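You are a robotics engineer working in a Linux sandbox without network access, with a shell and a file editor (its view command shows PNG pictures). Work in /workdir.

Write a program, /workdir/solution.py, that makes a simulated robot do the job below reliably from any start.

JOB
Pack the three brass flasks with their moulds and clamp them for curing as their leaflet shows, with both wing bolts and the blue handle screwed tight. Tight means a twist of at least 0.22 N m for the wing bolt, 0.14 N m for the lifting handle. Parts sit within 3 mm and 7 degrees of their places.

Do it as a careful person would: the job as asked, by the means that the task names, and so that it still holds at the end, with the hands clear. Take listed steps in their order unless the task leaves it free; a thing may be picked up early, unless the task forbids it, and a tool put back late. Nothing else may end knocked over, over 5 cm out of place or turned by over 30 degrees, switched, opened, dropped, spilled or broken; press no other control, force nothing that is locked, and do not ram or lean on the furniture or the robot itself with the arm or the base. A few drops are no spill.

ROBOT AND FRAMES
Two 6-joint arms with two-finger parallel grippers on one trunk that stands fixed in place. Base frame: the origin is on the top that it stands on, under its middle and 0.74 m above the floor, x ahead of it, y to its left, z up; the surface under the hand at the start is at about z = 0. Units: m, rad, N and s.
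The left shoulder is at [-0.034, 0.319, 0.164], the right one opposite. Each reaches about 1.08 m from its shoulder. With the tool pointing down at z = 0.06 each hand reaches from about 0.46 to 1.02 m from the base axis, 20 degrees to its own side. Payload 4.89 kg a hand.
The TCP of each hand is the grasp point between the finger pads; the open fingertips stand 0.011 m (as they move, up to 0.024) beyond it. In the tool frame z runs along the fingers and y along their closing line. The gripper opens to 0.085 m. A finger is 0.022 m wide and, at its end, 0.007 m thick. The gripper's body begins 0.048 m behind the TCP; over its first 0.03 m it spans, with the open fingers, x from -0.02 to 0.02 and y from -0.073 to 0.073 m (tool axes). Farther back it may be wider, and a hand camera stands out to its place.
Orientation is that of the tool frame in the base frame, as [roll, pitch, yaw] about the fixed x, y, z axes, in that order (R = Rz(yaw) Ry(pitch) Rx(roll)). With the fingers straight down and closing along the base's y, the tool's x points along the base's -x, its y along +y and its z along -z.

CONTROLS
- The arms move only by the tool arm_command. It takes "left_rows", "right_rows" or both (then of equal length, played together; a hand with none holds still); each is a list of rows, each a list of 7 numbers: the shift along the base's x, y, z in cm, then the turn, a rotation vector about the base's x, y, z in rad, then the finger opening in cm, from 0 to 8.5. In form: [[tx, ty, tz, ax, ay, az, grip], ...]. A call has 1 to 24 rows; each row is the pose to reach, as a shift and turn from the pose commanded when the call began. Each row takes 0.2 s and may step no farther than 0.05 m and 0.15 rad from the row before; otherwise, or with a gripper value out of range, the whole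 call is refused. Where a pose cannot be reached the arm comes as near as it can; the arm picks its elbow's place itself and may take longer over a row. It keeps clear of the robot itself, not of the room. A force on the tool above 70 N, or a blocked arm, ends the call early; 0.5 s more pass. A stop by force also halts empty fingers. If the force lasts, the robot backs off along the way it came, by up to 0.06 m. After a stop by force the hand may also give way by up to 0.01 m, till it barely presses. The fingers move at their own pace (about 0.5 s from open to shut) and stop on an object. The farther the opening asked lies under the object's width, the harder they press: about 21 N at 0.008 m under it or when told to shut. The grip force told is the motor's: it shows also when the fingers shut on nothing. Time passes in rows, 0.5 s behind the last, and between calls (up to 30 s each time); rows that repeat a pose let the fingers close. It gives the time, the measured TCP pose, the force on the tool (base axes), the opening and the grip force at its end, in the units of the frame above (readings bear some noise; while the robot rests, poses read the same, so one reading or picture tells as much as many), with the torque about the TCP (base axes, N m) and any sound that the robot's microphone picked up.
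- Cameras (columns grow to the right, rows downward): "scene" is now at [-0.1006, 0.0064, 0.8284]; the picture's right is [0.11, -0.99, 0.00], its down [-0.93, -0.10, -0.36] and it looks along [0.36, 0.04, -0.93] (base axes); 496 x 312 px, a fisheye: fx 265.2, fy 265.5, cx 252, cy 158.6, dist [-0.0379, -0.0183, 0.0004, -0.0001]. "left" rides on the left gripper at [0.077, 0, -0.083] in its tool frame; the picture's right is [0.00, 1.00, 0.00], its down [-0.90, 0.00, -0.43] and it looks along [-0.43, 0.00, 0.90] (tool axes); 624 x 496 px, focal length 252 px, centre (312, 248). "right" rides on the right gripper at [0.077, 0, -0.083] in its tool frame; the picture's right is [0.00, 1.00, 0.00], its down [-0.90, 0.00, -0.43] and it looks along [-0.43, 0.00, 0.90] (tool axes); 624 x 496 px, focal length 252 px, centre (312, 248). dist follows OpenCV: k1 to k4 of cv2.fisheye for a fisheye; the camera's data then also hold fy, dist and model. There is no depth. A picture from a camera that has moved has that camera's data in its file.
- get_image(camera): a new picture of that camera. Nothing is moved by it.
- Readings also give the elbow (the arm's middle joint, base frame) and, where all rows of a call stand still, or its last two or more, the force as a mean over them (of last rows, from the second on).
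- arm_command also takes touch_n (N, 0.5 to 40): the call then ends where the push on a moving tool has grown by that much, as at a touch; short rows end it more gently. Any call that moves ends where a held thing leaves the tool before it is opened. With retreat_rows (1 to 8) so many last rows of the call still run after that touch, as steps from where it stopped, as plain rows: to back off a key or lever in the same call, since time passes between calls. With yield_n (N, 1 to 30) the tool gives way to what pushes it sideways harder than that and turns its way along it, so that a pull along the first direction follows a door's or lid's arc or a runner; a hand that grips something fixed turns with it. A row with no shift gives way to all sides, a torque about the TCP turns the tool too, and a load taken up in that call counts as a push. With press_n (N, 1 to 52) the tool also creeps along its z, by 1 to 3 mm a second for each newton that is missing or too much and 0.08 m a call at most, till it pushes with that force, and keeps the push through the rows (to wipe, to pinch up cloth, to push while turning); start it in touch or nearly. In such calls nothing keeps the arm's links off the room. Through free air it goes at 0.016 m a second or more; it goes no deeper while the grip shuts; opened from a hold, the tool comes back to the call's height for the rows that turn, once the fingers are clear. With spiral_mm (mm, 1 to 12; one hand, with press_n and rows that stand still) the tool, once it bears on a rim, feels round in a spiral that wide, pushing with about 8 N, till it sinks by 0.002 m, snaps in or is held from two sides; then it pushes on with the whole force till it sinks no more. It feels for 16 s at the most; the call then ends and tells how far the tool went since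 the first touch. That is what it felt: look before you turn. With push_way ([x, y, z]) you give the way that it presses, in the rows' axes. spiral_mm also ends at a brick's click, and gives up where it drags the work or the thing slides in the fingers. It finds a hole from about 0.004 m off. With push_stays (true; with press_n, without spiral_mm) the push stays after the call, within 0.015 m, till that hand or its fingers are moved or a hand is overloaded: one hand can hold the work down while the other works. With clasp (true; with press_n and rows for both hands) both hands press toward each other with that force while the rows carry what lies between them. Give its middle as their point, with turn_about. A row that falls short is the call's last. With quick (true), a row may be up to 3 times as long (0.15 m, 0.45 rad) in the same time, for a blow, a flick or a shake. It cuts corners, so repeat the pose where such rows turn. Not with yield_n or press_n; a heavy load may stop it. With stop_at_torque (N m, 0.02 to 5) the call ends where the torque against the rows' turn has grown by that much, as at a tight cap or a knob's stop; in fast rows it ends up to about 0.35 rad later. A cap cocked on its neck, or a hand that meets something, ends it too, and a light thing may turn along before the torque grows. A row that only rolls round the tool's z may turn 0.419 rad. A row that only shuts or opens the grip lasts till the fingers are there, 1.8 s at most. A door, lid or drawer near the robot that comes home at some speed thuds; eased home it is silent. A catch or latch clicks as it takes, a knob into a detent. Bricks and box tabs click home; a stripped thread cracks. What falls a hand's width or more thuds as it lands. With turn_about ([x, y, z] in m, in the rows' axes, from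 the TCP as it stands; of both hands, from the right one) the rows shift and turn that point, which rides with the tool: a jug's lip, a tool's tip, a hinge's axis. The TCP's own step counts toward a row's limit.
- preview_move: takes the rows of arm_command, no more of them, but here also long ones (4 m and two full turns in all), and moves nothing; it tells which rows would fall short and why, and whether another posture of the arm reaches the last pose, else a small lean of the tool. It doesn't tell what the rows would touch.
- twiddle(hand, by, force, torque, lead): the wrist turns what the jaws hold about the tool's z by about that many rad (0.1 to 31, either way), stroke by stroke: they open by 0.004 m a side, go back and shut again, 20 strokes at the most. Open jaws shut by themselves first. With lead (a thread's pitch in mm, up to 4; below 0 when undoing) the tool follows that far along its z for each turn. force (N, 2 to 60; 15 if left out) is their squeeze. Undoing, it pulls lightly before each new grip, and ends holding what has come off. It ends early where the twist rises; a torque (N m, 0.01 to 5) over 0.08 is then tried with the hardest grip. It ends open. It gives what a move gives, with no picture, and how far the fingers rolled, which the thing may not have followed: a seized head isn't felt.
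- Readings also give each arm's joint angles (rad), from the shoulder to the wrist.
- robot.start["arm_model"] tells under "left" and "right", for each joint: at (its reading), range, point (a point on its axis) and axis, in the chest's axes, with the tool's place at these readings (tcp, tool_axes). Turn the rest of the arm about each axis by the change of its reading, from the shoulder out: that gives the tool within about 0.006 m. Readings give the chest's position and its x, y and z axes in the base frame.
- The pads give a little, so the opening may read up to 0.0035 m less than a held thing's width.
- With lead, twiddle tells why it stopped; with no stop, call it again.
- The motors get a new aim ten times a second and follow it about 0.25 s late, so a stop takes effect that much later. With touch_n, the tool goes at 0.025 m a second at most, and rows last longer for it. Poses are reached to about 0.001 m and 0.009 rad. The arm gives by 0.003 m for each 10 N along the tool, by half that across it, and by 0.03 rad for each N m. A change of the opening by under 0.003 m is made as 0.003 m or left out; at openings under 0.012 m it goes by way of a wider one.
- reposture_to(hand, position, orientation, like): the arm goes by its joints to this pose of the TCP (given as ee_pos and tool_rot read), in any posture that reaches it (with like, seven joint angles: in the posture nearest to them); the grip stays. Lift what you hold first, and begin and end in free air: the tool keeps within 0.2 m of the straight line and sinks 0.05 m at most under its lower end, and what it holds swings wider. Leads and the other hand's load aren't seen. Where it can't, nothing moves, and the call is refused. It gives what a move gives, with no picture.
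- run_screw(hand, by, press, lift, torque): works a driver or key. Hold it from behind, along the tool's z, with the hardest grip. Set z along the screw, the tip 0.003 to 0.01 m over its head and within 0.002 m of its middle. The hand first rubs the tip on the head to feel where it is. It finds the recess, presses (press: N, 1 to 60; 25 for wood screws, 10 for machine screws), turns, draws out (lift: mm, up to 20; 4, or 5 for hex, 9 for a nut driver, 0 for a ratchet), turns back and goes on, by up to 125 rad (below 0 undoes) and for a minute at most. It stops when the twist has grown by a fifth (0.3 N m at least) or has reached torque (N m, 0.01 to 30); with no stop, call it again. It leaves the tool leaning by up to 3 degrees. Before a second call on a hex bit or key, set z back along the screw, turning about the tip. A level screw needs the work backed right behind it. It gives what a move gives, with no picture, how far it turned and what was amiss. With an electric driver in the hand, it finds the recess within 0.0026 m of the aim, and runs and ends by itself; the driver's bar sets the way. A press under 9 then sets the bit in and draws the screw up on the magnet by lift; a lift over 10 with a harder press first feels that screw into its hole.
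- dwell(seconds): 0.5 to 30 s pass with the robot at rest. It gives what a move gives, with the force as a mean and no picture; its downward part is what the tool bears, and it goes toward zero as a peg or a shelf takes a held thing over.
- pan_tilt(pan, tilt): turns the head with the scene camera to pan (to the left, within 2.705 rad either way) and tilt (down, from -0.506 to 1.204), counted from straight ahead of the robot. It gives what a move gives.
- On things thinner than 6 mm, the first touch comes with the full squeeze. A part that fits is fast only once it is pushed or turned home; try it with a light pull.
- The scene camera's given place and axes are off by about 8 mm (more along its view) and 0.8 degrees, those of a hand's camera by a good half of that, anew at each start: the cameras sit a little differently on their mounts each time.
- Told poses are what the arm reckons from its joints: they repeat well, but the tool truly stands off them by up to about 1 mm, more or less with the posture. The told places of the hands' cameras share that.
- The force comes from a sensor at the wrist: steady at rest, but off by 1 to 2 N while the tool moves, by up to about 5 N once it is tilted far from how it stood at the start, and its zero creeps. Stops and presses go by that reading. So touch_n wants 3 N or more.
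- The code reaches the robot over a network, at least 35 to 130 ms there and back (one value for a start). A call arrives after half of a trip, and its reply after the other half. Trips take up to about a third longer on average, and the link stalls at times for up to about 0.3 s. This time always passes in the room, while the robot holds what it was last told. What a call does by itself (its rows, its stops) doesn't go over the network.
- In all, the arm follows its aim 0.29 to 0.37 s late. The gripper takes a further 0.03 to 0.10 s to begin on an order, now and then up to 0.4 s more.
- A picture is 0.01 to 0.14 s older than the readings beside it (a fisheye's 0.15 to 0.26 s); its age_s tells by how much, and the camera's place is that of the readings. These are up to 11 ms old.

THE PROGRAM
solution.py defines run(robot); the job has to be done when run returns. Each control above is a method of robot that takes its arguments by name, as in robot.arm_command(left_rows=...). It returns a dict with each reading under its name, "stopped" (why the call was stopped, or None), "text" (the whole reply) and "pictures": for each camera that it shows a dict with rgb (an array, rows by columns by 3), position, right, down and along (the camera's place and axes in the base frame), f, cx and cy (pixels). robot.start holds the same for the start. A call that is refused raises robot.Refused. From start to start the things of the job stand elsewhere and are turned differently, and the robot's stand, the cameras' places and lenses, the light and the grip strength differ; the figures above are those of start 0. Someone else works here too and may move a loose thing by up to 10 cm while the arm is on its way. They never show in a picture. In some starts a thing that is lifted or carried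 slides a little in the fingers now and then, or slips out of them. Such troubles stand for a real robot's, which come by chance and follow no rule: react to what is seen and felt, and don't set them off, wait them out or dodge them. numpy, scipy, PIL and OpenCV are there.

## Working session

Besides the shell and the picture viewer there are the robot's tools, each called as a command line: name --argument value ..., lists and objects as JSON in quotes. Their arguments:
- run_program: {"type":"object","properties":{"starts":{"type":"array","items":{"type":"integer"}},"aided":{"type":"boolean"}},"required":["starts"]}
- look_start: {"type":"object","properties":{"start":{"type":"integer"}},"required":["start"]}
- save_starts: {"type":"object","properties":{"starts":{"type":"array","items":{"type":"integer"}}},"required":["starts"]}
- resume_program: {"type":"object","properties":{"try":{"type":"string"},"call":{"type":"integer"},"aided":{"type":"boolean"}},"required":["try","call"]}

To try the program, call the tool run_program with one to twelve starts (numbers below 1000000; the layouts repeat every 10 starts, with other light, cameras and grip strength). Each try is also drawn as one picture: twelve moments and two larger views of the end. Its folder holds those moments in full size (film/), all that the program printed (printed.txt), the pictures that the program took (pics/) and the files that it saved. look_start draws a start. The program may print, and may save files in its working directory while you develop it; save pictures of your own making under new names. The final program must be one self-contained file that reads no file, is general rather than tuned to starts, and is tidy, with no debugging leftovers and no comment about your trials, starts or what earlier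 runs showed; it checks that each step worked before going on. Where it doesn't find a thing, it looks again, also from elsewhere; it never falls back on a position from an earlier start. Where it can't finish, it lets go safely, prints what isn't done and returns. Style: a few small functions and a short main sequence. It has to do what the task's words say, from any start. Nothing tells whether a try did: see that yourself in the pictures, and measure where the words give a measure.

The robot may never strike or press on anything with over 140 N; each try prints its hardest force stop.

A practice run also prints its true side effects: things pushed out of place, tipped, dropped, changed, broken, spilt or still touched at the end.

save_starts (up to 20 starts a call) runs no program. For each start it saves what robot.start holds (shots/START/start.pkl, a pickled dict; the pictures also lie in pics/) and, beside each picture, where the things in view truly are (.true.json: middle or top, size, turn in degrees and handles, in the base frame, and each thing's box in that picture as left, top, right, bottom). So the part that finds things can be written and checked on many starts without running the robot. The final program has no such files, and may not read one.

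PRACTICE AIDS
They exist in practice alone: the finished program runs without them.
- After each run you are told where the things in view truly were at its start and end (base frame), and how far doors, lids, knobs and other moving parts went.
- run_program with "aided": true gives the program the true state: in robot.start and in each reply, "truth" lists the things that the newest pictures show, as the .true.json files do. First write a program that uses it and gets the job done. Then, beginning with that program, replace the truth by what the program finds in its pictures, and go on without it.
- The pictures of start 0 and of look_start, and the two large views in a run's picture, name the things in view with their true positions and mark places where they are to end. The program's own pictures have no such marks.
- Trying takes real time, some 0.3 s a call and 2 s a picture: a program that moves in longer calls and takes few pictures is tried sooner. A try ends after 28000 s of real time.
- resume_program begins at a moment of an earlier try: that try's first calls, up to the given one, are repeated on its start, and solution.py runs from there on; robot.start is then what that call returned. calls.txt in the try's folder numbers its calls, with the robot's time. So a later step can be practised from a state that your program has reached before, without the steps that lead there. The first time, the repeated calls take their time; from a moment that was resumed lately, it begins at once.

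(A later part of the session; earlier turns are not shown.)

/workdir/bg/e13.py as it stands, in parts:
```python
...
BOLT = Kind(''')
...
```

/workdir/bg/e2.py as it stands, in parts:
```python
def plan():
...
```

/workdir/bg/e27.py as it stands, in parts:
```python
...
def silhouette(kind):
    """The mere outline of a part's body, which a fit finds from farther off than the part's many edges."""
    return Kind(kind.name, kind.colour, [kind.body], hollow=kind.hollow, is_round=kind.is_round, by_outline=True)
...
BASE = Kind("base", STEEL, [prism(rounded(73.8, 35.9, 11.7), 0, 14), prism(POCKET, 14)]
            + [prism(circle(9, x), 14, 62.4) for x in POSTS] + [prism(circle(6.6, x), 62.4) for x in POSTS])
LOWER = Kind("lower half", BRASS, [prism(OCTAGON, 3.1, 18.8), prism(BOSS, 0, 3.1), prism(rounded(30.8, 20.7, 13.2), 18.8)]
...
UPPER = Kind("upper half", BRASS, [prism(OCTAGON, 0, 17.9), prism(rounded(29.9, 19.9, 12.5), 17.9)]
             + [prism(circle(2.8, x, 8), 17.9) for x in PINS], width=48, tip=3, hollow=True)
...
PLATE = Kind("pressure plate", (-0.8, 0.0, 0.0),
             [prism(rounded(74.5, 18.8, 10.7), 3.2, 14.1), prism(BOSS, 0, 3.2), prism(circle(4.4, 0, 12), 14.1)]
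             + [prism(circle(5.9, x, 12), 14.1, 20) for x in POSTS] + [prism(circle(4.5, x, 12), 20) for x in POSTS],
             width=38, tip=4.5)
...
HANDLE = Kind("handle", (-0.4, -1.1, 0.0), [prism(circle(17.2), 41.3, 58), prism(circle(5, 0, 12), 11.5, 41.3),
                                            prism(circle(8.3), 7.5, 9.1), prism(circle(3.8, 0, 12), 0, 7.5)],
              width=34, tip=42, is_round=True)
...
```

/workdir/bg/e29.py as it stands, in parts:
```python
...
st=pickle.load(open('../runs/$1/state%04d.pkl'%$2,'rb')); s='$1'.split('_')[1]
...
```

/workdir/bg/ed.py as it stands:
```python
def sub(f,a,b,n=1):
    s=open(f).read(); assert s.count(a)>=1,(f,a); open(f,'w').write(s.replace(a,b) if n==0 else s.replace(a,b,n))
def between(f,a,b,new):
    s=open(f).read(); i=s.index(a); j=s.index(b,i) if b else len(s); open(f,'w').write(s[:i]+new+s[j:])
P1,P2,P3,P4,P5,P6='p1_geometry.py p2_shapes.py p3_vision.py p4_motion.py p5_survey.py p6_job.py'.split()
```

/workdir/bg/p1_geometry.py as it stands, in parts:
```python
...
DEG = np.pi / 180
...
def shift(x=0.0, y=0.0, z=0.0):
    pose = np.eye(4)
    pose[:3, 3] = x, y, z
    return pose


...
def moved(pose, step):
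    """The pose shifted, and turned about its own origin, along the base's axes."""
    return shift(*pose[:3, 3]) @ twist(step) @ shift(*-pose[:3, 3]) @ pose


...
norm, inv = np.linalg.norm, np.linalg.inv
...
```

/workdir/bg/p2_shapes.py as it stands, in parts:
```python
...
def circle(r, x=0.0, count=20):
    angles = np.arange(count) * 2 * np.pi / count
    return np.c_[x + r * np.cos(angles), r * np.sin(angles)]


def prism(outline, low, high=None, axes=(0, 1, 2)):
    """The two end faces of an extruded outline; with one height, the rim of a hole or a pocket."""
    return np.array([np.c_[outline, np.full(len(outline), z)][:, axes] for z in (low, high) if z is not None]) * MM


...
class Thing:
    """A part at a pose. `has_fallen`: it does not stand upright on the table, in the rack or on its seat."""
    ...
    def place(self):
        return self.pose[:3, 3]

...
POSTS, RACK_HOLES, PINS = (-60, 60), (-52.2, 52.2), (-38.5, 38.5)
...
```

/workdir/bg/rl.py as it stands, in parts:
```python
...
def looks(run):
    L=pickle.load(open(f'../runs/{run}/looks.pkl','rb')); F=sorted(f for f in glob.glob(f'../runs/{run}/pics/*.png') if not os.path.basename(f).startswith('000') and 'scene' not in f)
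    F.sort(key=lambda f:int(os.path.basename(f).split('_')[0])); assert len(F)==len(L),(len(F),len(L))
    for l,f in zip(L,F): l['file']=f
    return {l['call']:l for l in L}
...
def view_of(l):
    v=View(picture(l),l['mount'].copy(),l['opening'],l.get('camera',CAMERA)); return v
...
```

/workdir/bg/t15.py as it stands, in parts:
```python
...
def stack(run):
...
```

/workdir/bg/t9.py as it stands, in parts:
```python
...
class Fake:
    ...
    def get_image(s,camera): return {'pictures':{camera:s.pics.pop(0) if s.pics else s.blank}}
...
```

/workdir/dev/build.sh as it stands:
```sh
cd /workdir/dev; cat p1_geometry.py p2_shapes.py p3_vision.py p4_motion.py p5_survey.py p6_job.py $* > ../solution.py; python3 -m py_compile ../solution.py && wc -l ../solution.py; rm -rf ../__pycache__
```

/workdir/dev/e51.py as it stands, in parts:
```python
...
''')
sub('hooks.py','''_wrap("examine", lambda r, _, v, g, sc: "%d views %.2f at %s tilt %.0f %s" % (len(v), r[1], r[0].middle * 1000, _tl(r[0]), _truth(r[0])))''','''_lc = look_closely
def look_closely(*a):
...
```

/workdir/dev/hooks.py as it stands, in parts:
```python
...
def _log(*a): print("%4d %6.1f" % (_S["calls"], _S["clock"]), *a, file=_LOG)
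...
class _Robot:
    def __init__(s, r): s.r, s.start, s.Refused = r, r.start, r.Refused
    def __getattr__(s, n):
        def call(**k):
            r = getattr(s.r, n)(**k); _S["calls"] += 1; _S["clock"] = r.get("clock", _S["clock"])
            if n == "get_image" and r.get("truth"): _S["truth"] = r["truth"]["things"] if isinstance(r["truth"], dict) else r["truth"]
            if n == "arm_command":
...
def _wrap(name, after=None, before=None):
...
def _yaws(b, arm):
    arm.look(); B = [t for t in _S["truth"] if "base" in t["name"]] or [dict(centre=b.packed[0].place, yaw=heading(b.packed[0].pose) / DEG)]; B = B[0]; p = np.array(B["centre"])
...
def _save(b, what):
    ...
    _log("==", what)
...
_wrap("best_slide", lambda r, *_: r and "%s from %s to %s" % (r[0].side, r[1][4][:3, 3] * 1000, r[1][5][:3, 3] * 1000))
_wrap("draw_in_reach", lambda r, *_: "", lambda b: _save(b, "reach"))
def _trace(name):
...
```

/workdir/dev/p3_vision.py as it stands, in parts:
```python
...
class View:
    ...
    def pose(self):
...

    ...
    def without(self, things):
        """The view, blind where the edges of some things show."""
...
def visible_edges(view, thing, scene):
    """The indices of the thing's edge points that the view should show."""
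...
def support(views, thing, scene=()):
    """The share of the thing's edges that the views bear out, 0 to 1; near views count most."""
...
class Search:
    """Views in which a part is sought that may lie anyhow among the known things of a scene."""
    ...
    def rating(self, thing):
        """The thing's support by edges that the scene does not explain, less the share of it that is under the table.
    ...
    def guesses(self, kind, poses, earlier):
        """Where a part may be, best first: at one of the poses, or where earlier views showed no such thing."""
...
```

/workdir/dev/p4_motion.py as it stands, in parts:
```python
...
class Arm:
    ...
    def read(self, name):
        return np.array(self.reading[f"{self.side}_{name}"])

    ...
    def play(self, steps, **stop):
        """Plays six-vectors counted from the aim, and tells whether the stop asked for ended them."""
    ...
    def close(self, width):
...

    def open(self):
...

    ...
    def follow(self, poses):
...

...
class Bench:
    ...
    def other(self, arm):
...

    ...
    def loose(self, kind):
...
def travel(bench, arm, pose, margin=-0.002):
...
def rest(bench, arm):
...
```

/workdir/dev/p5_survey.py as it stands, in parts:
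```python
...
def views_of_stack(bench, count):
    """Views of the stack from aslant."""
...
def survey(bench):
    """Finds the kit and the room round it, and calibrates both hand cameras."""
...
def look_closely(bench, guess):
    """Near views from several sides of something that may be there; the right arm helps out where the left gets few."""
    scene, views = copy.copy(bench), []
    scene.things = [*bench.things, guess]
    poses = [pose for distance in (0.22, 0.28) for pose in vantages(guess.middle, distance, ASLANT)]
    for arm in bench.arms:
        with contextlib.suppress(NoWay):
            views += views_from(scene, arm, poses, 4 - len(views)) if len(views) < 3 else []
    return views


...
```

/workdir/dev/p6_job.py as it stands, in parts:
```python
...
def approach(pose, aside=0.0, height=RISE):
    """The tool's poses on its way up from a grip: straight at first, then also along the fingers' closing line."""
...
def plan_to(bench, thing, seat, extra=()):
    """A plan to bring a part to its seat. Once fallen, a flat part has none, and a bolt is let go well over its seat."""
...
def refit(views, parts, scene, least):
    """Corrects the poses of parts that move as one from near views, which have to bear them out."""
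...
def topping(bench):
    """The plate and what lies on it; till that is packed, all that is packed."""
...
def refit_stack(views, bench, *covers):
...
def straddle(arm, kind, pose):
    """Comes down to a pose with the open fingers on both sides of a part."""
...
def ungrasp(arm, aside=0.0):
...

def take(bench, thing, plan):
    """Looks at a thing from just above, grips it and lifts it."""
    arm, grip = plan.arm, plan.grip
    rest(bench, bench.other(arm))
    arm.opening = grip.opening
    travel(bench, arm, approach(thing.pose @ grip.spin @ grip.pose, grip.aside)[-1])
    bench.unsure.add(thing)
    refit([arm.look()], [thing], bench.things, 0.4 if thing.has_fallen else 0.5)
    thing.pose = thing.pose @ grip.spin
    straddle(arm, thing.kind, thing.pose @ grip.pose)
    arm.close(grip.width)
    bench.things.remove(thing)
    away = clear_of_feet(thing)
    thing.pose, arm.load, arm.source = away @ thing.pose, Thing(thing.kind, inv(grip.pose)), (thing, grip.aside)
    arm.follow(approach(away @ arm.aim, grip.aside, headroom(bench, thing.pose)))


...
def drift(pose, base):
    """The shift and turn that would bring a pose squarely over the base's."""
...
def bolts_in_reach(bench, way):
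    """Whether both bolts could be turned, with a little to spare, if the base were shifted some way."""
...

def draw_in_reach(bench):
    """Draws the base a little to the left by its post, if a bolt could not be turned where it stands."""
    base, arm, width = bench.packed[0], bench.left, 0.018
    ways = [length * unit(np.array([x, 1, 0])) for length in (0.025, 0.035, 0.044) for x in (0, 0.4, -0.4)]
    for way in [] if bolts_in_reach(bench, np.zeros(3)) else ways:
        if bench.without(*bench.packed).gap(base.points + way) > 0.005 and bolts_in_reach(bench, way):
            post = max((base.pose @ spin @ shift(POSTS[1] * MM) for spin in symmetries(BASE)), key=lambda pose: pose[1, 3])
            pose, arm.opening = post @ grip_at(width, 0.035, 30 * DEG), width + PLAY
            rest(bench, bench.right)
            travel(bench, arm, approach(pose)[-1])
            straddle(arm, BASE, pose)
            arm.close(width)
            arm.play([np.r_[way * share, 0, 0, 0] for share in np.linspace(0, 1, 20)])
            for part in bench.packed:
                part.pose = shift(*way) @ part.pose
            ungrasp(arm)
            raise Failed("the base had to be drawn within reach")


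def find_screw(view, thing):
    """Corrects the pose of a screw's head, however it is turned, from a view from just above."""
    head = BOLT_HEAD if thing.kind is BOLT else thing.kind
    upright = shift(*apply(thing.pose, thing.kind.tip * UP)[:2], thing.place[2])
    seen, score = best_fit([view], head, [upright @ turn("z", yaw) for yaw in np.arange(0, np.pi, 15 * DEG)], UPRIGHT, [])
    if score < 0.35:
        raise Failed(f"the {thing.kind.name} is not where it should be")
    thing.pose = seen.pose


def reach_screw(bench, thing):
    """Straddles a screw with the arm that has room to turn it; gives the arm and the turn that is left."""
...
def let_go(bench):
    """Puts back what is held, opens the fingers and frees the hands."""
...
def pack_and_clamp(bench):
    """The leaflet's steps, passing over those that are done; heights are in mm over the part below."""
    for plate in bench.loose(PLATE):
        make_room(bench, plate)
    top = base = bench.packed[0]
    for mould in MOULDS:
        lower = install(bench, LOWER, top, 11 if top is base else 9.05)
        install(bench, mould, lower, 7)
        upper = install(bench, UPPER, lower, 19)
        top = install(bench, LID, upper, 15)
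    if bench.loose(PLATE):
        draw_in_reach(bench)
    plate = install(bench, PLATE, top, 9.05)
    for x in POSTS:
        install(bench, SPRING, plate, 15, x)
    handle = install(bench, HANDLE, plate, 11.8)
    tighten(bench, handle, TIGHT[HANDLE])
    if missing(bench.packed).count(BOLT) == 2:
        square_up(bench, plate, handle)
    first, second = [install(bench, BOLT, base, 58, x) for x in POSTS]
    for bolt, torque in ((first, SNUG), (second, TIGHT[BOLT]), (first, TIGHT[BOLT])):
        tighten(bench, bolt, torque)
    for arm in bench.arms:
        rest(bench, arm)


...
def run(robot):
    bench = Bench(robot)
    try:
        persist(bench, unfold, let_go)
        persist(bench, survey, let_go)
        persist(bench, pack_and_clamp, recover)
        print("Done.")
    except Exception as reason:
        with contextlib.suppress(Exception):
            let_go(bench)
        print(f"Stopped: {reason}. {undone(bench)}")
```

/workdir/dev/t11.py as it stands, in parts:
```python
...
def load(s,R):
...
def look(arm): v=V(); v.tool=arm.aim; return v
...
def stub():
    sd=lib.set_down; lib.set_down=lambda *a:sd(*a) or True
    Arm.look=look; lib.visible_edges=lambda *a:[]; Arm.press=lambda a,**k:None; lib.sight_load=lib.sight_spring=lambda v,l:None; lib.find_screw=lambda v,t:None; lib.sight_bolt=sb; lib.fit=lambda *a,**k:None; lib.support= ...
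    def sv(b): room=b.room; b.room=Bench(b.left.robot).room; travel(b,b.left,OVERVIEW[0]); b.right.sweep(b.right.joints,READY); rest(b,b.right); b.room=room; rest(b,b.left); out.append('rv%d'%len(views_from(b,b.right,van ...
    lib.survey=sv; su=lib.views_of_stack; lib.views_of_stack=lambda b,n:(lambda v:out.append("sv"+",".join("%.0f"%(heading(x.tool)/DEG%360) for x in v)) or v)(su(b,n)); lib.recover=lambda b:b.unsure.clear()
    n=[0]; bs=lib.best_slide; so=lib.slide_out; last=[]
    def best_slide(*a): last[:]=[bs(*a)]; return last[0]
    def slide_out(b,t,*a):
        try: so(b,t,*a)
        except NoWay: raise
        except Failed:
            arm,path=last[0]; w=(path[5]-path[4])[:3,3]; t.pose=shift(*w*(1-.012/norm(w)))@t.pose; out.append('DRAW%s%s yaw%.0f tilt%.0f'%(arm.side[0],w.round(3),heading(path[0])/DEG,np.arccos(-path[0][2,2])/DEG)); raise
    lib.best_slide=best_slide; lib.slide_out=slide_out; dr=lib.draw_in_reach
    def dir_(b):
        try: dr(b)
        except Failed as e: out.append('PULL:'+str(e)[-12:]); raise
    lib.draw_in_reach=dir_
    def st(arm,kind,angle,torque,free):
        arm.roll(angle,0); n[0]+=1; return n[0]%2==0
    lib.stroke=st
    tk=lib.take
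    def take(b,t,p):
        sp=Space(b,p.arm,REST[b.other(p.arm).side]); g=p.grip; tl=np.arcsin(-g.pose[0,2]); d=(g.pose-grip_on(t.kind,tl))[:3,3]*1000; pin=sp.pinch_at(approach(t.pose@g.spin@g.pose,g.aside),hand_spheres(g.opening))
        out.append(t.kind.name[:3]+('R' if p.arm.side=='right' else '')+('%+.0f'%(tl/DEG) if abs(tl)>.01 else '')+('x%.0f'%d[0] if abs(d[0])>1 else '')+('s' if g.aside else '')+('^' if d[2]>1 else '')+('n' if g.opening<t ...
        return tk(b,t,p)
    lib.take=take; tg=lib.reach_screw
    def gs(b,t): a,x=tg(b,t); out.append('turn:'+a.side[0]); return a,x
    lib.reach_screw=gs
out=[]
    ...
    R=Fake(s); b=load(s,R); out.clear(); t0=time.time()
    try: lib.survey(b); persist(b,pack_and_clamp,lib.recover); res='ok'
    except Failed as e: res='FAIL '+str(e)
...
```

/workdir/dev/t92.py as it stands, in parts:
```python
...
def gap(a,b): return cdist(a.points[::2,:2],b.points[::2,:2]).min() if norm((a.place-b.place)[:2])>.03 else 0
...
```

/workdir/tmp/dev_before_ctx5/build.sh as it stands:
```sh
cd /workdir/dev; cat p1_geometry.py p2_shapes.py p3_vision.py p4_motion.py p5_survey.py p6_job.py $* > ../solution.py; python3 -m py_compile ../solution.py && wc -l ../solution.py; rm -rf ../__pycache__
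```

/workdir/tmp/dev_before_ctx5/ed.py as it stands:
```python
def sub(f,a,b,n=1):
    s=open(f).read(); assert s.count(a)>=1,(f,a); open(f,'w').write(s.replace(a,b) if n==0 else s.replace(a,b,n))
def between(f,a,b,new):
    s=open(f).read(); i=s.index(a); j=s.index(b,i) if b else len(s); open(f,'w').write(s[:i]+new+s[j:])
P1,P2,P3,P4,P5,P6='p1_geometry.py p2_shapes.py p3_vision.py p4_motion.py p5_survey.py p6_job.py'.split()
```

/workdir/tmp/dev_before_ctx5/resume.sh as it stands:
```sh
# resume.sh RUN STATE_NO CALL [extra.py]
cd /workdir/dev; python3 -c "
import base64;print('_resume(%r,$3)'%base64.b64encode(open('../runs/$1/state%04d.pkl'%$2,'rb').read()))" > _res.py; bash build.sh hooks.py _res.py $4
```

```bash
cd /workdir/dev; export OMP_NUM_THREADS=1; cat > t105.py <<'E'
from t99 import *
def old_rating(views, thing, scene):
    points = thing.points[::2]
    is_taken = cdist(points, np.vstack([other.points for other in scene])).min(1) < 0.002
    shown, whole = (sum(len(visible_edges(view, thing, covers)) for view in views) for covers in (scene, ()))
    return support(views, thing, scene) * min(1.0, 2.5 * shown / (whole + 1)) - np.mean(is_taken | (points[:, 2] < -0.001))
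for c in pickle.load(open(f'../tmp/exa.pkl','rb')):
    if (c['run'][9:],c['call']) not in (('60',136),('52',270),('52',313)): continue
    L=looks(c['run']); ks=sorted(L); st=max(f for f in glob.glob(f'../runs/{c["run"]}/state*.pkl') if int(f[-8:-4])<=c['call']); S=pickle.load(open(st,'rb')); k0=int(st[-8:-4])
    fk=[k for k in ks if k>k0][:9]; far=[view_of(L[k]) for k in fk]; first=[view_of(dict(L[k],mount=L[c['near'][0]]['mount'])) for k in ks[:6]]
    sc=[Thing(KINDS[n],p) for n,p in c['scene']]; kind=KINDS[c['name']]; U=[p for _,n,p in S['unsure'] if n==c['name']] or [S['seat']]
    print(c['run'],c['call'],k0,fk,c['near'],'true',c['mid'],'known',[(t.place*1000).round() for t in sc if t.kind is kind])
    se=Search(far,sc); G=se.guesses(kind,[U[0],S['seat']],first)
    for g in G[:5]:
        s=Thing(silhouette(kind),g.pose); print('   ',(g.middle*1000).round(),'tilt %.0f new %.2f old %.2f earlier %.2f'%(np.arccos(g.pose[2,2])/DEG,se.rating(s),old_rating(far,s,sc),support(first,s)),[len(visible_edges(v,s,sc)) for v in se.unexplained],[len(visible_edges(v,s,())) for v in se.views])
E
python3 t105.py
```

```text
046_start60 136 136 [138, 152, 154, 156, 158, 160, 162, 164, 166] [129, 131, 133, 136] true [ 0.2281 -0.1389  0.0163] known [array([350.,   5.,  -0.]), array([ 290., -143.,   11.])]
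    [251.  17.  11.] tilt 2 new 0.52 old 0.52 earlier 0.01 [58, 108, 108, 0, 0, 108, 96, 108, 52] [58, 108, 108, 0, 0, 108, 96, 108, 52]
    [251.  17.  11.] tilt 2 new 0.51 old 0.51 earlier 0.01 [58, 108, 108, 0, 0, 108, 96, 108, 52] [58, 108, 108, 0, 0, 108, 96, 108, 52]
    [251.  17.  16.] tilt 9 new 0.36 old 0.36 earlier 0.01 [58, 108, 108, 0, 0, 108, 108, 108, 53] [58, 108, 108, 0, 0, 108, 108, 108, 53]
    [ 228. -139.   20.] tilt 8 new 0.23 old 0.21 earlier 0.01 [95, 82, 81, 89, 0, 90, 90, 92, 90] [108, 108, 108, 108, 0, 108, 108, 108, 108]
    [ 229. -139.   13.] tilt 9 new 0.16 old 0.11 earlier 0.01 [83, 74, 76, 71, 0, 80, 75, 82, 75] [108, 108, 108, 96, 0, 108, 108, 108, 108]
046_start52 270 270 [272, 288, 290, 292, 294, 296, 298, 300, 302] [262, 265, 267, 270] true [ 0.1341 -0.1678  0.0463] known [array([ 254., -150.,   11.]), array([ 254., -151.,   54.])]
    [355.  -6.  10.] tilt 3 new 0.82 old 0.82 earlier 0.14 [0, 108, 108, 0, 0, 108, 108, 108, 108] [44, 108, 108, 0, 0, 108, 108, 108, 108]
    [355.  -6.  10.] tilt 3 new 0.82 old 0.82 earlier 0.14 [0, 108, 108, 0, 0, 108, 108, 108, 108] [44, 108, 108, 0, 0, 108, 108, 108, 108]
    [351.  -4.  28.] tilt 16 new 0.26 old 0.26 earlier 0.13 [0, 108, 108, 0, 0, 108, 108, 108, 108] [26, 108, 108, 0, 0, 108, 108, 108, 108]
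    [ 122. -204.   77.] tilt 89 new 0.12 old 0.12 earlier 0.03 [108, 108, 94, 108, 0, 30, 44, 108, 108] [108, 108, 94, 108, 0, 30, 44, 108, 108]
    [ 140. -154.   45.] tilt 16 new 0.10 old 0.10 earlier 0.02 [108, 69, 108, 108, 0, 60, 81, 108, 108] [108, 69, 108, 108, 0, 60, 81, 108, 108]
046_start52 313 313 [315, 322, 327, 330, 337, 342, 344, 350, 355] [306, 308, 310, 313] true [ 0.3544 -0.0061  0.0106] known [array([ 254., -150.,   11.]), array([ 254., -151.,   54.])]
    [ 255. -149.  107.] tilt 2 new 0.51 old 0.22 earlier 0.05 [0, 86, 89, 0, 76, 77, 0, 75, 79] [0, 108, 108, 0, 108, 108, 0, 108, 108]
    [ 255. -149.  107.] tilt 3 new 0.51 old 0.23 earlier 0.05 [0, 86, 89, 0, 78, 83, 0, 81, 82] [0, 108, 108, 0, 108, 108, 0, 108, 108]
    [ 255. -149.  107.] tilt 3 new 0.51 old 0.23 earlier 0.05 [0, 86, 89, 0, 78, 83, 0, 81, 82] [0, 108, 108, 0, 108, 108, 0, 108, 108]
    [593. -35. 125.] tilt 82 new 0.38 old 0.38 earlier 0.06 [0, 27, 30, 0, 59, 55, 0, 58, 29] [0, 27, 30, 0, 59, 55, 0, 58, 29]
    [608. -28. 119.] tilt 82 new 0.40 old 0.40 earlier 0.09 [0, 30, 31, 0, 59, 55, 0, 57, 31] [0, 30, 31, 0, 59, 55, 0, 57, 31]
```

```bash
cd /workdir/dev; export OMP_NUM_THREADS=1; sed -i "s/if int(f\[-8:-4\])<=c\['call'\])/if int(f[-8:-4])<c['near'][0])/" t104.py
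(timeout 570 python3 t104.py a > ../tmp/exa.txt 2>&1 &) ; timeout 570 python3 t104.py b > ../tmp/exb.txt 2>&1; sleep 70; cat ../tmp/exa.txt ../tmp/exb.txt
```

```text
046 64 95 yellow 0.61/d2 0.58/d1 0.55/d1 0.40/d8 0.25/d28 0.25/d29 11s
046 64 137 yellow 0.36/d7 0.42/d7 0.32/d18 0.32/d29 0.32/d29 0.27/d9 11s
046 60 136 lower  0.61/d0 0.51/d3 0.22/d14 0.12/d30 0.11/d76 0.10/d57 13s
046 60 177 lower  0.72/d1 0.70/d1 0.70/d1 0.21/d13 0.09/d64 0.30/d290 13s
046 60 256 lid 0.67/d1 0.66/d1 0.66/d1 0.13/d160 0.21/d209 0.10/d228 13s
046 60 549 wing b 0.26/d650 0.16/d568 0.16/d136 0.16/d623 0.13/d637 0.13/d637 22s
    0.46931738462716727 0.6205522556855164 [ 0.4785 -0.3196  0.0044] False
046 52 141 blue m 0.76/d0 0.76/d1 0.76/d0 0.22/d19 0.18/d27 0.15/d27 9s
046 52 224 lower  0.67/d0 0.66/d0 0.22/d16 0.12/d154 0.36/d277 0.36/d338 12s
046 52 270 lower  0.64/d1 0.63/d1 0.64/d1 0.28/d29 0.22/d27 0.20/d30 13s
046 52 313 lower  0.79/d1 0.52/d1 0.34/d14 0.22/d73 0.24/d19 0.22/d36 13s
046 52 424 spring 0.41/d2 0.40/d0 0.31/d413 0.31/d10 0.30/d9 0.29/d8 8s
046 56 181 upper  0.78/d2 0.77/d2 0.09/d164 0.10/d46 0.13/d334 0.30/d622 14s
046 62 148 blue m 0.49/d2 0.36/d4 0.38/d3 0.37/d9 0.25/d25 0.24/d27 9s
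046 62 192 blue m 0.75/d1 0.75/d1 0.59/d1 0.54/d3 0.23/d19 0.16/d36 9s
045 58 178 lid 0.89/d1 0.89/d1 0.89/d1 0.88/d1 0.25/d415 0.14/d230 13s
041 45 222 upper  0.80/d1 0.80/d1 0.80/d1 0.80/d1 0.31/d50 0.29/d422 13s
041 45 303 spring 0.89/d1 0.89/d1 0.89/d1 0.88/d1 0.57/d1 0.53/d1 8s
041 45 340 spring 0.87/d1 0.45/d82 0.43/d89 0.55/d1 0.26/d230 0.14/d276 7s
041 45 381 spring 0.69/d0 0.30/d6 0.29/d14 0.28/d1 0.27/d6 0.41/d347 8s
041 45 429 spring 0.85/d0 0.85/d0 0.85/d0 0.45/d493 0.43/d503 0.24/d5 7s
041 49 153 blue m 0.74/d1 0.73/d1 0.34/d6 0.27/d2 0.19/d79 0.21/d32 9s
041 49 251 pink m 0.76/d1 0.76/d1 0.76/d1 0.51/d4 0.08/d462 0.23/d310 10s
041 49 290 pink m 0.68/d0 0.68/d0 0.61/d0 0.16/d21 0.14/d24 0.13/d40 10s
041 49 337 pink m 0.83/d1 0.82/d1 0.81/d1 0.48/d3 0.17/d31 0.16/d125 10s
045 52 109 upper  0.70/d2 0.70/d2 0.32/d12 0.24/d23 0.23/d22 0.14/d552 12s
045 55 77 lower  0.76/d1 0.76/d1 0.75/d1 0.26/d39 0.16/d33 0.31/d245 13s
045 55 147 upper  0.68/d1 0.68/d1 0.68/d1 0.53/d6 0.41/d9 0.34/d2 13s
045 57 230 lid 0.84/d2 0.84/d2 0.84/d2 0.56/d4 0.18/d56 0.18/d55 12s
```

```bash
cd /workdir/dev; export OMP_NUM_THREADS=1; cat > e52.py <<'E'
from ed import *
sub(P2,'''[prism(circle(6.6, x), 62.4) for x in POSTS])''','''[prism(circle(6.6, x), 62.4) for x in POSTS],
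            width=72, tip=3)''')
between(P6,'def draw_in_reach(bench):','def find_screw(','''def slide_in_reach(bench):
    """Slides the empty base a little, if a bolt could not be turned where it stands."""
    base, later = bench.packed[0], bench.without(*bench.loose(BOLT))
    ways = [np.r_[way, 0] for length in (0.015, 0.025, 0.035, 0.042) for way in circle(length, count=16)]
    for way in [] if bolts_in_reach(later, np.zeros(3)) else ways:
        is_free = min(bench.without(base).gap(base.points + share * way) for share in (0.5, 1)) > 0.01
        if is_free and bolts_in_reach(later, way) and (plan := plan_to(bench, base, shift(*way) @ base.pose)):
            arm, pose = plan.arm, base.pose @ plan.grip.spin @ plan.grip.pose
            come_over(bench, base, plan)
            straddle(arm, BASE, pose)
            arm.close(BASE.width)
            arm.play([np.r_[way * share, 0, 0, 0] for share in np.linspace(0, 1, 12)])
            base.pose = shift(*way) @ base.pose
            ungrasp(arm)
            return refit_stack([arm.look()], bench)


''')
sub(P6,'''def take(bench, thing, plan):
    """Looks at a thing from just above, grips it and lifts it."""
    arm, grip = plan.arm, plan.grip
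    rest(bench, bench.other(arm))
    arm.opening = grip.opening
    travel(bench, arm, approach(thing.pose @ grip.spin @ grip.pose, grip.aside)[-1])
''','''def come_over(bench, thing, plan):
    arm, grip = plan.arm, plan.grip
    rest(bench, bench.other(arm))
    arm.opening = grip.opening
    travel(bench, arm, approach(thing.pose @ grip.spin @ grip.pose, grip.aside)[-1])


def take(bench, thing, plan):
    """Looks at a thing from just above, grips it and lifts it."""
    arm, grip = plan.arm, plan.grip
    come_over(bench, thing, plan)
''')
sub(P6,'''    if bench.loose(PLATE):
        draw_in_reach(bench)
''','')
sub(P6,'''    for arm in bench.arms:
        rest(bench, arm)


def persist''','''

def withdraw(bench):
    let_go(bench)
    for arm in bench.arms:
        rest(bench, arm)


def persist''')
sub(P6,'''        persist(bench, pack_and_clamp, recover)
''','''        persist(bench, slide_in_reach, recover)
        persist(bench, pack_and_clamp, recover)
        persist(bench, withdraw, let_go)
''')
sub(P6,'''        with contextlib.suppress(Exception):
            let_go(bench)
''','''        with contextlib.suppress(Exception):
            withdraw(bench)
''')
sub('hooks.py','_wrap("draw_in_reach", lambda r, *_: "", lambda b: _save(b, "reach"))','_wrap("slide_in_reach", lambda r, _, b: "%s" % (b.packed[0].place * 1000))')
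sub('t11.py','''; dr=lib.draw_in_reach
    def dir_(b):
        try: dr(b)
        except Failed as e: out.append('PULL:'+str(e)[-12:]); raise
    lib.draw_in_reach=dir_
''','''; dr=lib.slide_in_reach
    def dir_(b):
        p=b.packed[0].place; t0=time.time(); dr(b); d=b.packed[0].place-p
        out.append(('PULL%s'%(d*1000).round() if d.any() else '')+'(%.1fs)'%(time.time()-t0))
    lib.slide_in_reach=dir_
''')
sub('t11.py','lib.survey(b); persist(b,pack','lib.survey(b); lib.slide_in_reach(b); persist(b,pack')
sub('t92.py','lib.survey(b); persist(b,pack','lib.survey(b); lib.slide_in_reach(b); persist(b,pack')
E
python3 e52.py; cat par.sh; (timeout 550 python3 t92.py 3 8 10 17 22 32 39 44 2>&1 | cut -c1-200 > ../tmp/o1.txt &); timeout 550 python3 t11.py 0 1 2 3 4 5 6 7 8 9 | grep -v Looking | cut -c1-120; sleep 30; cat ../tmp/o1.txt
```

```text
export OMP_NUM_THREADS=1 OPENBLAS_NUM_THREADS=1; cd /workdir/dev; (timeout 560 python3 $1 ${2:-0 1 2 3 4} > ../tmp/o1.txt 2>&1 & timeout 560 python3 $1 ${3:-5 6 7 8 9} > ../tmp/o2.txt 2>&1; wait); cat ../tmp/o1.txt ../tmp/o2.txt
0 ok t 450 cpu 24 rv4 (0.3s) low yel upp-32x-12 lid+16x-12(12) low blu upp lid+8 low pin-8 upp lid pre-48 spr spr han+8(
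1 ok t 415 cpu 21 rv4 (0.2s) low yel-8 upp lid+8 low blu upp lid+8 low pin upp lid pre+24 spr spr han(3) turn:l sv180,12
2 ok t 412 cpu 22 rv4 (0.3s) low+8^ yel upp lid-32 low blu upp lid+16 low pin upp lid pre spr spr han+8(7) turn:l sv180,
3 ok t 421 cpu 39 rv4 (0.3s) low yel-8 upp DRAWl[0.026 0.045 0.   ] yaw7 tilt15 lid+8 low blu upp lid low pin upp lid pr
4 ok t 421 cpu 21 rv4 (0.2s) low yel upp+16 lid+16 low blu upp lid+8 low pin upp lid pre spr spr+8 han+8(6) turn:l sv180
5 ok t 413 cpu 21 rv4 (0.2s) low yel upp lid+16 low blu upp lid low pin+32(4) upp lid pre-16 spr spr han turn:l sv180,12
6 ok t 555 cpu 86 rv6 (0.3s) low yel upp-24 lidR low blu DRAWr[0.072 0.    0.   ] yaw-26 tilt30 upp-24 lidR-24 low pin u
7 ok t 432 cpu 39 rv4 (0.2s) low-24 yel upp+8 DRAWl[0.045 0.026 0.   ] yaw40 tilt15 lid+8 low blu upp lid low pin upp li
8 ok t 432 cpu 22 rv7 (0.2s) low+16 yel upp lid+24x-12s(5) low blu upp lid low pin upp lid+8 pre-32 spr spr han+8(7) tur
9 ok t 422 cpu 22 rv4 (0.3s) low+32x12 yel upp lid-40x-12(4) low blu upp lid low pin upp lid pre spr spr han+8(6) turn:l
```

```bash
sleep 200; cat /workdir/tmp/o1.txt; cd /workdir/dev; cat > probe_sq.py <<'E'
def square_up(bench, plate, handle):
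    base = bench.packed[0]
    def state(tag):
        views = views_of_stack(bench, 3); refit(views, [base], bench.things, 0.3); refit_stack(views, bench); _log(tag, _yaws(bench, bench.left))
    def act(tag, steps):
        way = drift(plate.pose, base.pose)
        arm, _ = reach_screw(bench, handle); arm.close(HANDLE.width); start = arm.aim
        F = []
        S = steps(way)
        for k in range(0, len(S), 24):
            arm.follow([moved(start, s) for s in S[k:k + 24]]); F.append(arm.read("force"))
        ungrasp(arm)
        move = moved(plate.pose, S[-1]) @ inv(plate.pose)
        for part in topping(bench): part.pose = move @ part.pose
        state(tag + " F %s" % np.array(F).round(0).tolist())
    def spiral(R, turns, n=8, yaw=0):
        return lambda way: [way + s * np.r_[R * np.cos(a), R * np.sin(a), 0, 0, 0, yaw * DEG * np.cos(a * .5)] for s, a in zip(np.linspace(1, 0, turns * n), np.arange(turns * n) * 2 * np.pi / n)]
    def push(x, y, r): return lambda way: [(way + [x, y, 0, 0, 0, r * DEG]) * s for s in (.3, .6, 1, 1)]
    state("before")
    act("plain", push(0, 0, 0))
    act("spiral 4x3", spiral(.004, 3))
    act("shear", push(.006, 0, 4))
    act("plain", push(0, 0, 0))
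    act("spiral 4x6", spiral(.004, 6))
    act("shear", push(0, -.006, -4))
    act("plain", push(0, 0, 0))
    act("spiral 5x6", spiral(.005, 6))
    act("shear", push(-.005, .003, 5))
    act("spiral 3x3", spiral(.003, 3))
    raise RuntimeError("probe over")
E
bash resume.sh 046_start67 379 379 probe_sq.py
```

```text
3 -0.2 ok t 551 cpu 72 rv3 PULL[13. 32. -0.](6.5s) low yel DRAWr[0.052 0.    0.   ] yaw-41 tilt15 upp-32 lidR low blu upp-24 lidR-32 low pin upp lid-24 pre spr spr hanR(6) turn:l sv120,60,360 win+48 s
8 -0.2 ok t 575 cpu 82 rv5 PULL[25.  0.  0.](3.3s) low-8 yel DRAWr[0.092 0.    0.   ] yaw-25 tilt30 upp-32 lidR+8 low blu upp-24 lidR+16(3) low pin upp lid-16 pre spr spr-8 hanR turn:l sv120,60,180 wi
10 -0.2 FAIL Looking again: there is no room to take the lid. t 244 cpu 388 rv5 PULL[-11.  11.  -0.](1.4s) low-24 yel upp+32 lidRx12 low blu upp-24 lidR+40x12(15) lidR-40x-12(15) lid+16 low pin upp
2012 ../solution.py
```

resume_program --try "046_start67" --call 379 --aided true

```text
start 67: the program crashed; ended at 740 s after 0 calls; force stops 0; side effects: none; picture: runs/047_start67/film.png
truly, at the start (base frame, m): flask clamp base middle [0.297, -0.155, 0.031], turned -77.0 degrees; lower flask half middle [0.118, -0.056, 0.015], turned -64.0 degrees; bridge mould middle [0.364, 0.131, 0.013], turned -87.0 degrees; upper flask half middle [0.175, -0.325, 0.009], turned -119.0 degrees; flask lid middle [0.209, -0.465, 0.006], turned -109.0 degrees; lower flask half middle [0.327, 0.001, 0.015], turned -113.0 degrees; bridge mould middle [0.433, 0.114, 0.013], turned -95.0 degrees; upper flask half middle [0.307, -0.313, 0.009], turned -84.0 degrees; flask lid middle [0.317, -0.428, 0.006], turned -108.0 degrees; lower flask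 half middle [0.415, -0.004, 0.015], turned -88.0 degrees; bridge mould middle [0.206, 0.126, 0.013], turned -73.0 degrees; upper flask half middle [0.475, -0.109, 0.009], turned -89.0 degrees; flask lid middle [0.465, -0.226, 0.006], turned -93.0 degrees; pressure plate middle [0.398, -0.194, 0.01], turned -95.0 degrees; clamp spring middle [0.48, -0.018, 0.013], turned -124.0 degrees; clamp spring middle [0.479, 0.035, 0.013], turned -86.0 degrees
truly, at the end (base frame, m): flask clamp base middle [0.297, -0.155, 0.031], turned -77.0 degrees; lower flask half middle [0.297, -0.154, 0.026], turned -78.0 degrees; bridge mould middle [0.298, -0.155, 0.031], turned -78.0 degrees; upper flask half middle [0.297, -0.155, 0.039], turned -78.0 degrees; flask lid middle [0.297, -0.155, 0.051], turned -77.0 degrees; lower flask half middle [0.298, -0.155, 0.069], turned -78.0 degrees; bridge mould middle [0.298, -0.156, 0.074], turned -78.0 degrees; upper flask half middle [0.3, -0.155, 0.125], turned -80.0 degrees; flask lid middle [0.299, -0.155, 0.094], turned -79.0 degrees; lower flask half middle [0.3, -0.155, 0.112], turned -80.0 degrees; upper flask half middle [0.298, -0.155, 0.082], turned -78.0 degrees; flask lid middle [0.301, -0.155, 0.137], turned -81.0 degrees; pressure plate middle [0.302, -0.156, 0.151], turned -82.0 degrees; clamp spring middle [0.294, -0.096, 0.168], turned -119.0 degrees; clamp spring middle [0.31, -0.215, 0.168], turned -73.0 degrees; wing bolt middle [0.42, -0.349, 0.081], turned 9.0 degrees
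Traceback (most recent call last):
  File "solution.py", line 1961, in run
    try: _run(_Robot(robot))
         ~~~~^^^^^^^^^^^^^^^
  File "solution.py", line 1840, in run
    bench = Bench(robot)
  File "solution.py", line 1938, in _bi
    def _bi(b, robot): _init(b, robot); _S["bench"] = b
                       ~~~~~^^^^^^^^^^
  File "solution.py", line 848, in __init__
    self.left, self.right = self.arms = [Arm(robot, side) for side in ("left", "right")]
                                         ~~~^^^^^^^^^^^^^
  File "solution.py", line 729, in __init__
    away = (inv(self.pose) @ told_pose(robot.start["pictures"][side]) - CAMERA)[:3, 3]
                                       ~~~~~~~~~~~~~~~~~~~~~~~^^^^^^
KeyError: 'left'
```

```bash
cd /workdir/dev; python3 - <<'E'
from ed import *
sub('hooks.py','''    def __init__(s, r): s.r, s.start, s.Refused = r, r.start, r.Refused
''','''    def __init__(s, r):
        s.r, s.start, s.Refused = r, dict(r.start), r.Refused
        if not {"left", "right"} <= set(s.start.get("pictures", {})):
            s.start["pictures"] = {c: r.get_image(camera=c)["pictures"][c] for c in ("left", "right")}
''')
E
bash resume.sh 046_start67 379 379 probe_sq.py; cat ../tmp/o1.txt
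```

```text
2015 ../solution.py
3 -0.2 ok t 551 cpu 72 rv3 PULL[13. 32. -0.](6.5s) low yel DRAWr[0.052 0.    0.   ] yaw-41 tilt15 upp-32 lidR low blu upp-24 lidR-32 low pin upp lid-24 pre spr spr hanR(6) turn:l sv120,60,360 win+48 s
8 -0.2 ok t 575 cpu 82 rv5 PULL[25.  0.  0.](3.3s) low-8 yel DRAWr[0.092 0.    0.   ] yaw-25 tilt30 upp-32 lidR+8 low blu upp-24 lidR+16(3) low pin upp lid-16 pre spr spr-8 hanR turn:l sv120,60,180 wi
10 -0.2 FAIL Looking again: there is no room to take the lid. t 244 cpu 388 rv5 PULL[-11.  11.  -0.](1.4s) low-24 yel upp+32 lidRx12 low blu upp-24 lidR+40x12(15) lidR-40x-12(15) lid+16 low pin upp
```

resume_program --try "046_start67" --call 379 --aided true

```text
start 67: the program ran to its end; ended at 1039 s after 178 calls; force stops 0; side effects: none; picture: runs/048_start67/film.png
truly, at the start (base frame, m): flask clamp base middle [0.297, -0.155, 0.031], turned -77.0 degrees; lower flask half middle [0.118, -0.056, 0.015], turned -64.0 degrees; bridge mould middle [0.364, 0.131, 0.013], turned -87.0 degrees; upper flask half middle [0.175, -0.325, 0.009], turned -119.0 degrees; flask lid middle [0.209, -0.465, 0.006], turned -109.0 degrees; lower flask half middle [0.327, 0.001, 0.015], turned -113.0 degrees; bridge mould middle [0.433, 0.114, 0.013], turned -95.0 degrees; upper flask half middle [0.307, -0.313, 0.009], turned -84.0 degrees; flask lid middle [0.317, -0.428, 0.006], turned -108.0 degrees; lower flask half middle [0.415, -0.004, 0.015], turned -88.0 degrees; bridge mould middle [0.206, 0.126, 0.013], turned -73.0 degrees; upper flask half middle [0.475, -0.109, 0.009], turned -89.0 degrees; flask lid middle [0.465, -0.226, 0.006], turned -93.0 degrees; pressure plate middle [0.398, -0.194, 0.01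], turned -95.0 degrees; clamp spring middle [0.48, -0.018, 0.013], turned -124.0 degrees; clamp spring middle [0.479, 0.035, 0.013], turned -86.0 degrees
truly, at the end (base frame, m): flask clamp base middle [0.297, -0.155, 0.031], turned -77.0 degrees; lower flask half middle [0.297, -0.154, 0.026], turned -78.0 degrees; upper flask half middle [0.297, -0.155, 0.039], turned -78.0 degrees; flask lid middle [0.297, -0.155, 0.051], turned -77.0 degrees; lower flask half middle [0.298, -0.155, 0.069], turned -78.0 degrees; upper flask half middle [0.297, -0.154, 0.125], turned -76.0 degrees; flask lid middle [0.298, -0.155, 0.094], turned -78.0 degrees; lower flask half middle [0.297, -0.154, 0.112], turned -76.0 degrees; upper flask half middle [0.298, -0.155, 0.082], turned -78.0 degrees; flask lid middle [0.297, -0.155, 0.137], turned -76.0 degrees; pressure plate middle [0.297, -0.155, 0.151], turned -78.0 degrees; clamp spring middle [0.284, -0.096, 0.168], turned -115.0 degrees; clamp spring middle [0.31, -0.213, 0.168], turned -68.0 degrees; wing bolt middle [0.42, -0.349, 0.081], turned 9.0 degrees; wing bolt middle [0.435, -0.451, 0.081], turned 9.0 degrees; lifting handle middle [0.297, -0.155, 0.177], turned -63.0 degrees
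Stopped: probe over. Not in place: wing bolt, wing bolt. In place but not tight: nothing.
```

```bash
cd /workdir/runs; grep "before\|plain\|spiral\|shear\|FAILED" 048_start67/log.txt | cut -c1-260
```

```text
 388  755.5 before base 297,-155 26:0,1/-1 39:0,0/-1 51:0,0/0 69:1,0/-1 82:1,0/-1 94:2,0/-2 112:3,0/-3 125:3,0/-3 137:4,0/-4 151:5,-1/-5
 404  779.5 plain F [[3.0, -2.0, 2.0]] base 297,-155 26:0,1/-1 39:0,0/-1 51:0,0/0 69:1,0/-1 82:1,0/-1 94:1,0/-2 112:3,0/-3 125:3,0/-3 137:2,0/-2 151:1,0/-1
 420  808.1 spiral 4x3 F [[1.0, 0.0, 0.0]] base 297,-155 26:0,1/-1 39:0,0/-1 51:0,0/0 69:1,0/-1 82:1,0/-1 94:1,0/-2 112:2,0/-1 125:2,1/-1 137:1,0/-1 151:0,1/-1
 436  832.4 shear F [[-4.0, 0.0, 0.0]] base 297,-155 26:0,1/-1 39:0,0/-1 51:0,0/0 69:1,0/-1 82:1,0/-1 94:1,0/-2 112:2,0/-1 125:2,0/-1 137:3,0/1 151:3,-1/3
 452  857.1 plain F [[2.0, -1.0, -0.0]] base 297,-155 26:0,1/-1 39:0,0/-1 51:0,0/0 69:1,0/-1 82:1,0/-1 94:1,0/-2 112:2,0/-1 125:2,0/-1 137:1,0/0 151:0,0/-1
 470  892.6 spiral 4x6 F [[-3.0, 1.0, -0.0], [-0.0, 0.0, -0.0]] base 297,-155 26:0,1/-1 39:0,0/-1 51:0,0/0 69:1,0/-1 82:1,0/-1 94:1,0/-2 112:2,0/-1 125:2,0/-1 137:1,0/0 151:0,0/-1
 486  917.2 shear F [[1.0, 5.0, 0.0]] base 297,-155 26:0,1/-1 39:0,0/-1 51:0,0/0 69:1,0/-1 82:1,0/-1 94:1,0/-2 112:2,-1/-2 125:2,-2/-2 137:1,-3/-3 151:1,-4/-5
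 502  942.1 plain F [[1.0, -3.0, 2.0]] base 297,-155 26:0,1/-1 39:0,0/-1 51:0,0/0 69:1,0/-1 82:1,0/-1 94:1,0/-2 112:2,-1/-2 125:2,-2/-2 137:1,-2/-2 151:1,-1/-1
 519  976.1 spiral 5x6 F [[-3.0, 2.0, -0.0], [-0.0, 0.0, -1.0]] base 297,-155 26:0,1/-1 39:0,0/-1 51:0,0/0 69:1,0/-1 82:1,0/-1 94:1,0/-2 112:1,0/0 125:1,0/0 137:0,0/0 151:0,0/0
 535 1001.2 shear F [[5.0, -3.0, 1.0]] base 297,-155 26:0,1/-1 39:0,0/-1 51:0,0/0 69:1,0/-1 82:1,0/-1 94:1,0/-1 112:0,1/1 125:0,1/1 137:-1,2/3 151:-2,3/4
 551 1029.5 spiral 3x3 F [[0.0, 1.0, -0.0]] base 297,-155 26:0,1/-1 39:0,0/-1 51:0,0/0 69:1,0/-1 82:1,0/-1 94:1,0/-1 112:0,1/1 125:0,1/1 137:0,0/1 151:0,0/-1
```

```bash
cd /workdir/dev; cat > e53.py <<'E'
from ed import *
between(P6,'def square_up(bench, plate, handle):','# ---------------------------------------------------------------- the job','''def square_up(bench, plate, handle):
    """Screwing the handle in shears the loose stack. Circling it ever closer round the base's axis settles each layer."""
    base = bench.packed[0]
    circling = np.tile(circle(0.0052, count=8), (6, 1)) * np.linspace(1, 0, 48)[:, None]
    for tries in range(4):
        views = views_of_stack(bench, 3)
        refit(views, [base], bench.things, 0.3)
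        refit_stack(views, bench)
        way = drift(plate.pose, base.pose)
        if tries and norm(way[:3]) < 0.0015 and abs(way[5]) < 1.5 * DEG:
            return
        arm, _ = reach_screw(bench, handle)
        arm.close(HANDLE.width)
        arm.follow([moved(arm.aim, way + [x, y, 0, 0, 0, 0]) for x, y in circling])
        ungrasp(arm)
        move = moved(plate.pose, way) @ inv(plate.pose)
        for part in topping(bench):
            part.pose = move @ part.pose


''')
E
python3 e53.py; cat > force_pull.py <<'E'
_bir, _home = bolts_in_reach, []
def bolts_in_reach(bench, way):
    if not _home: _home.append(bench.packed[0].place.copy())
    d = bench.packed[0].place + way - _home[0]
    return _bir(bench, way) and d[0] > .008 and norm(d) > .03
_inst = install
def install(bench, kind, *a):
    if kind is UPPER: raise RuntimeError("probe over")
    return _inst(bench, kind, *a)
E
bash build.sh hooks.py force_pull.py
```

```text
1994 ../solution.py
```

run_program --starts '[56,53]'

```text
start 56: the program ran to its end; ended at 211 s after 84 calls; force stops 0; side effects: none; picture: runs/049_start56/film.png
truly, at the start (base frame, m): flask clamp base middle [0.286, -0.361, 0.031], turned -80.0 degrees; lower flask half middle [0.18, -0.293, 0.015], turned -97.0 degrees; bridge mould middle [0.325, -0.092, 0.013], turned -106.0 degrees; upper flask half middle [0.192, -0.491, 0.009], turned -86.0 degrees; flask lid middle [0.18, -0.648, 0.006], turned -74.0 degrees; lower flask half middle [0.281, -0.205, 0.015], turned -104.0 degrees; bridge mould middle [0.442, -0.088, 0.013], turned -96.0 degrees; upper flask half middle [0.277, -0.511, 0.009], turned -84.0 degrees; flask lid middle [0.308, -0.626, 0.006], turned -101.0 degrees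; lower flask half middle [0.384, -0.199, 0.015], turned -88.0 degrees; bridge mould middle [0.151, -0.17, 0.013], turned -109.0 degrees; upper flask half middle [0.473, -0.291, 0.009], turned -90.0 degrees; flask lid middle [0.488, -0.413, 0.006], turned -84.0 degrees; pressure plate middle [0.399, -0.361, 0.01], turned -87.0 degrees; clamp spring middle [0.476, -0.209, 0.013], turned -98.0 degrees; clamp spring middle [0.467, -0.163, 0.013], turned -82.0 degrees
truly, at the end (base frame, m): flask clamp base middle [0.318, -0.36, 0.031], turned -80.0 degrees; lower flask half middle [0.18, -0.293, 0.015], turned -97.0 degrees; bridge mould middle [0.319, -0.361, 0.031], turned -80.0 degrees; upper flask half middle [0.192, -0.491, 0.009], turned -86.0 degrees; flask lid middle [0.18, -0.648, 0.006], turned -74.0 degrees; lower flask half middle [0.319, -0.361, 0.026], turned -80.0 degrees; bridge mould middle [0.442, -0.088, 0.013], turned -96.0 degrees; upper flask half middle [0.277, -0.511, 0.009], turned -84.0 degrees; flask lid middle [0.308, -0.626, 0.006], turned -101.0 degrees; lower flask half middle [0.384, -0.199, 0.015], turned -88.0 degrees; bridge mould middle [0.151, -0.17, 0.013], turned -109.0 degrees; upper flask half middle [0.473, -0.291, 0.009], turned -90.0 degrees; flask lid middle [0.488, -0.413, 0.006], turned -84.0 degrees; pressure plate middle [0.399, -0.361, 0.01], turned -87.0 degrees; clamp spring middle [0.476, -0.209, 0.013], turned -98.0 degrees; clamp spring middle [0.467, -0.163, 0.013], turned -82.0 degrees
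Stopped: probe over. Not in place: pressure plate, handle, blue mould, pink mould, upper half, lid, lower half, upper half, lid, lower half, upper half, lid, spring, spring, wing bolt, wing bolt. In place but not tight: nothing.

start 53: the program ran to its end; ended at 179 s after 81 calls; force stops 0; side effects: none; picture: runs/049_start53/film.png
truly, at the start (base frame, m): flask clamp base middle [0.286, -0.16, 0.031], turned -92.0 degrees; lower flask half middle [0.192, -0.033, 0.015], turned -111.0 degrees; bridge mould middle [0.341, 0.121, 0.013], turned -77.0 degrees; upper flask half middle [0.129, -0.171, 0.009], turned -87.0 degrees; flask lid middle [0.229, -0.435, 0.006], turned -83.0 degrees; lower flask half middle [0.276, -0.011, 0.015], turned -83.0 degrees; bridge mould middle [0.409, 0.107, 0.013], turned -101.0 degrees; upper flask half middle [0.367, -0.319, 0.009], turned -57.0 degrees; flask lid middle [0.33, -0.446, 0.006], turned -75.0 degrees; lower flask half middle [0.389, 0.003, 0.015], turned -93.0 degrees; bridge mould middle [0.237, 0.145, 0.013], turned -74.0 degrees; upper flask half middle [0.487, -0.098, 0.009], turned -90.0 degrees; flask lid middle [0.486, -0.222, 0.006], turned -91.0 degrees; pressure plate middle [0.409, -0.17, 0.01], turned -87.0 degrees; clamp spring middle [0.454, -0.014, 0.013], turned -90.0 degrees; clamp spring middle [0.453, 0.031, 0.013], turned -82.0 degrees
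truly, at the end (base frame, m): flask clamp base middle [0.32, -0.159, 0.031], turned -92.0 degrees; lower flask half middle [0.192, -0.033, 0.015], turned -111.0 degrees; bridge mould middle [0.32, -0.16, 0.031], turned -92.0 degrees; upper flask half middle [0.129, -0.171, 0.009], turned -87.0 degrees; flask lid middle [0.229, -0.435, 0.006], turned -83.0 degrees; lower flask half middle [0.32, -0.16, 0.026], turned -93.0 degrees; bridge mould middle [0.409, 0.107, 0.013], turned -101.0 degrees; upper flask half middle [0.367, -0.319, 0.009], turned -57.0 degrees; flask lid middle [0.33, -0.446, 0.006], turned -75.0 degrees; lower flask half middle [0.389, 0.003, 0.015], turned -93.0 degrees; bridge mould middle [0.237, 0.145, 0.013], turned -74.0 degrees; upper flask half middle [0.487, -0.098, 0.009], turned -90.0 degrees; flask lid middle [0.486, -0.222, 0.006], turned -91.0 degrees; pressure plate middle [0.409, -0.17, 0.01], turned -87.0 degrees; clamp spring middle [0.454, -0.014, 0.013], turned -90.0 degrees; clamp spring middle [0.453, 0.031, 0.013], turned -82.0 degrees
Stopped: probe over. Not in place: pressure plate, handle, blue mould, pink mould, upper half, lid, lower half, upper half, lid, lower half, upper half, lid, spring, spring, wing bolt, wing bolt. In place but not tight: nothing.
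```

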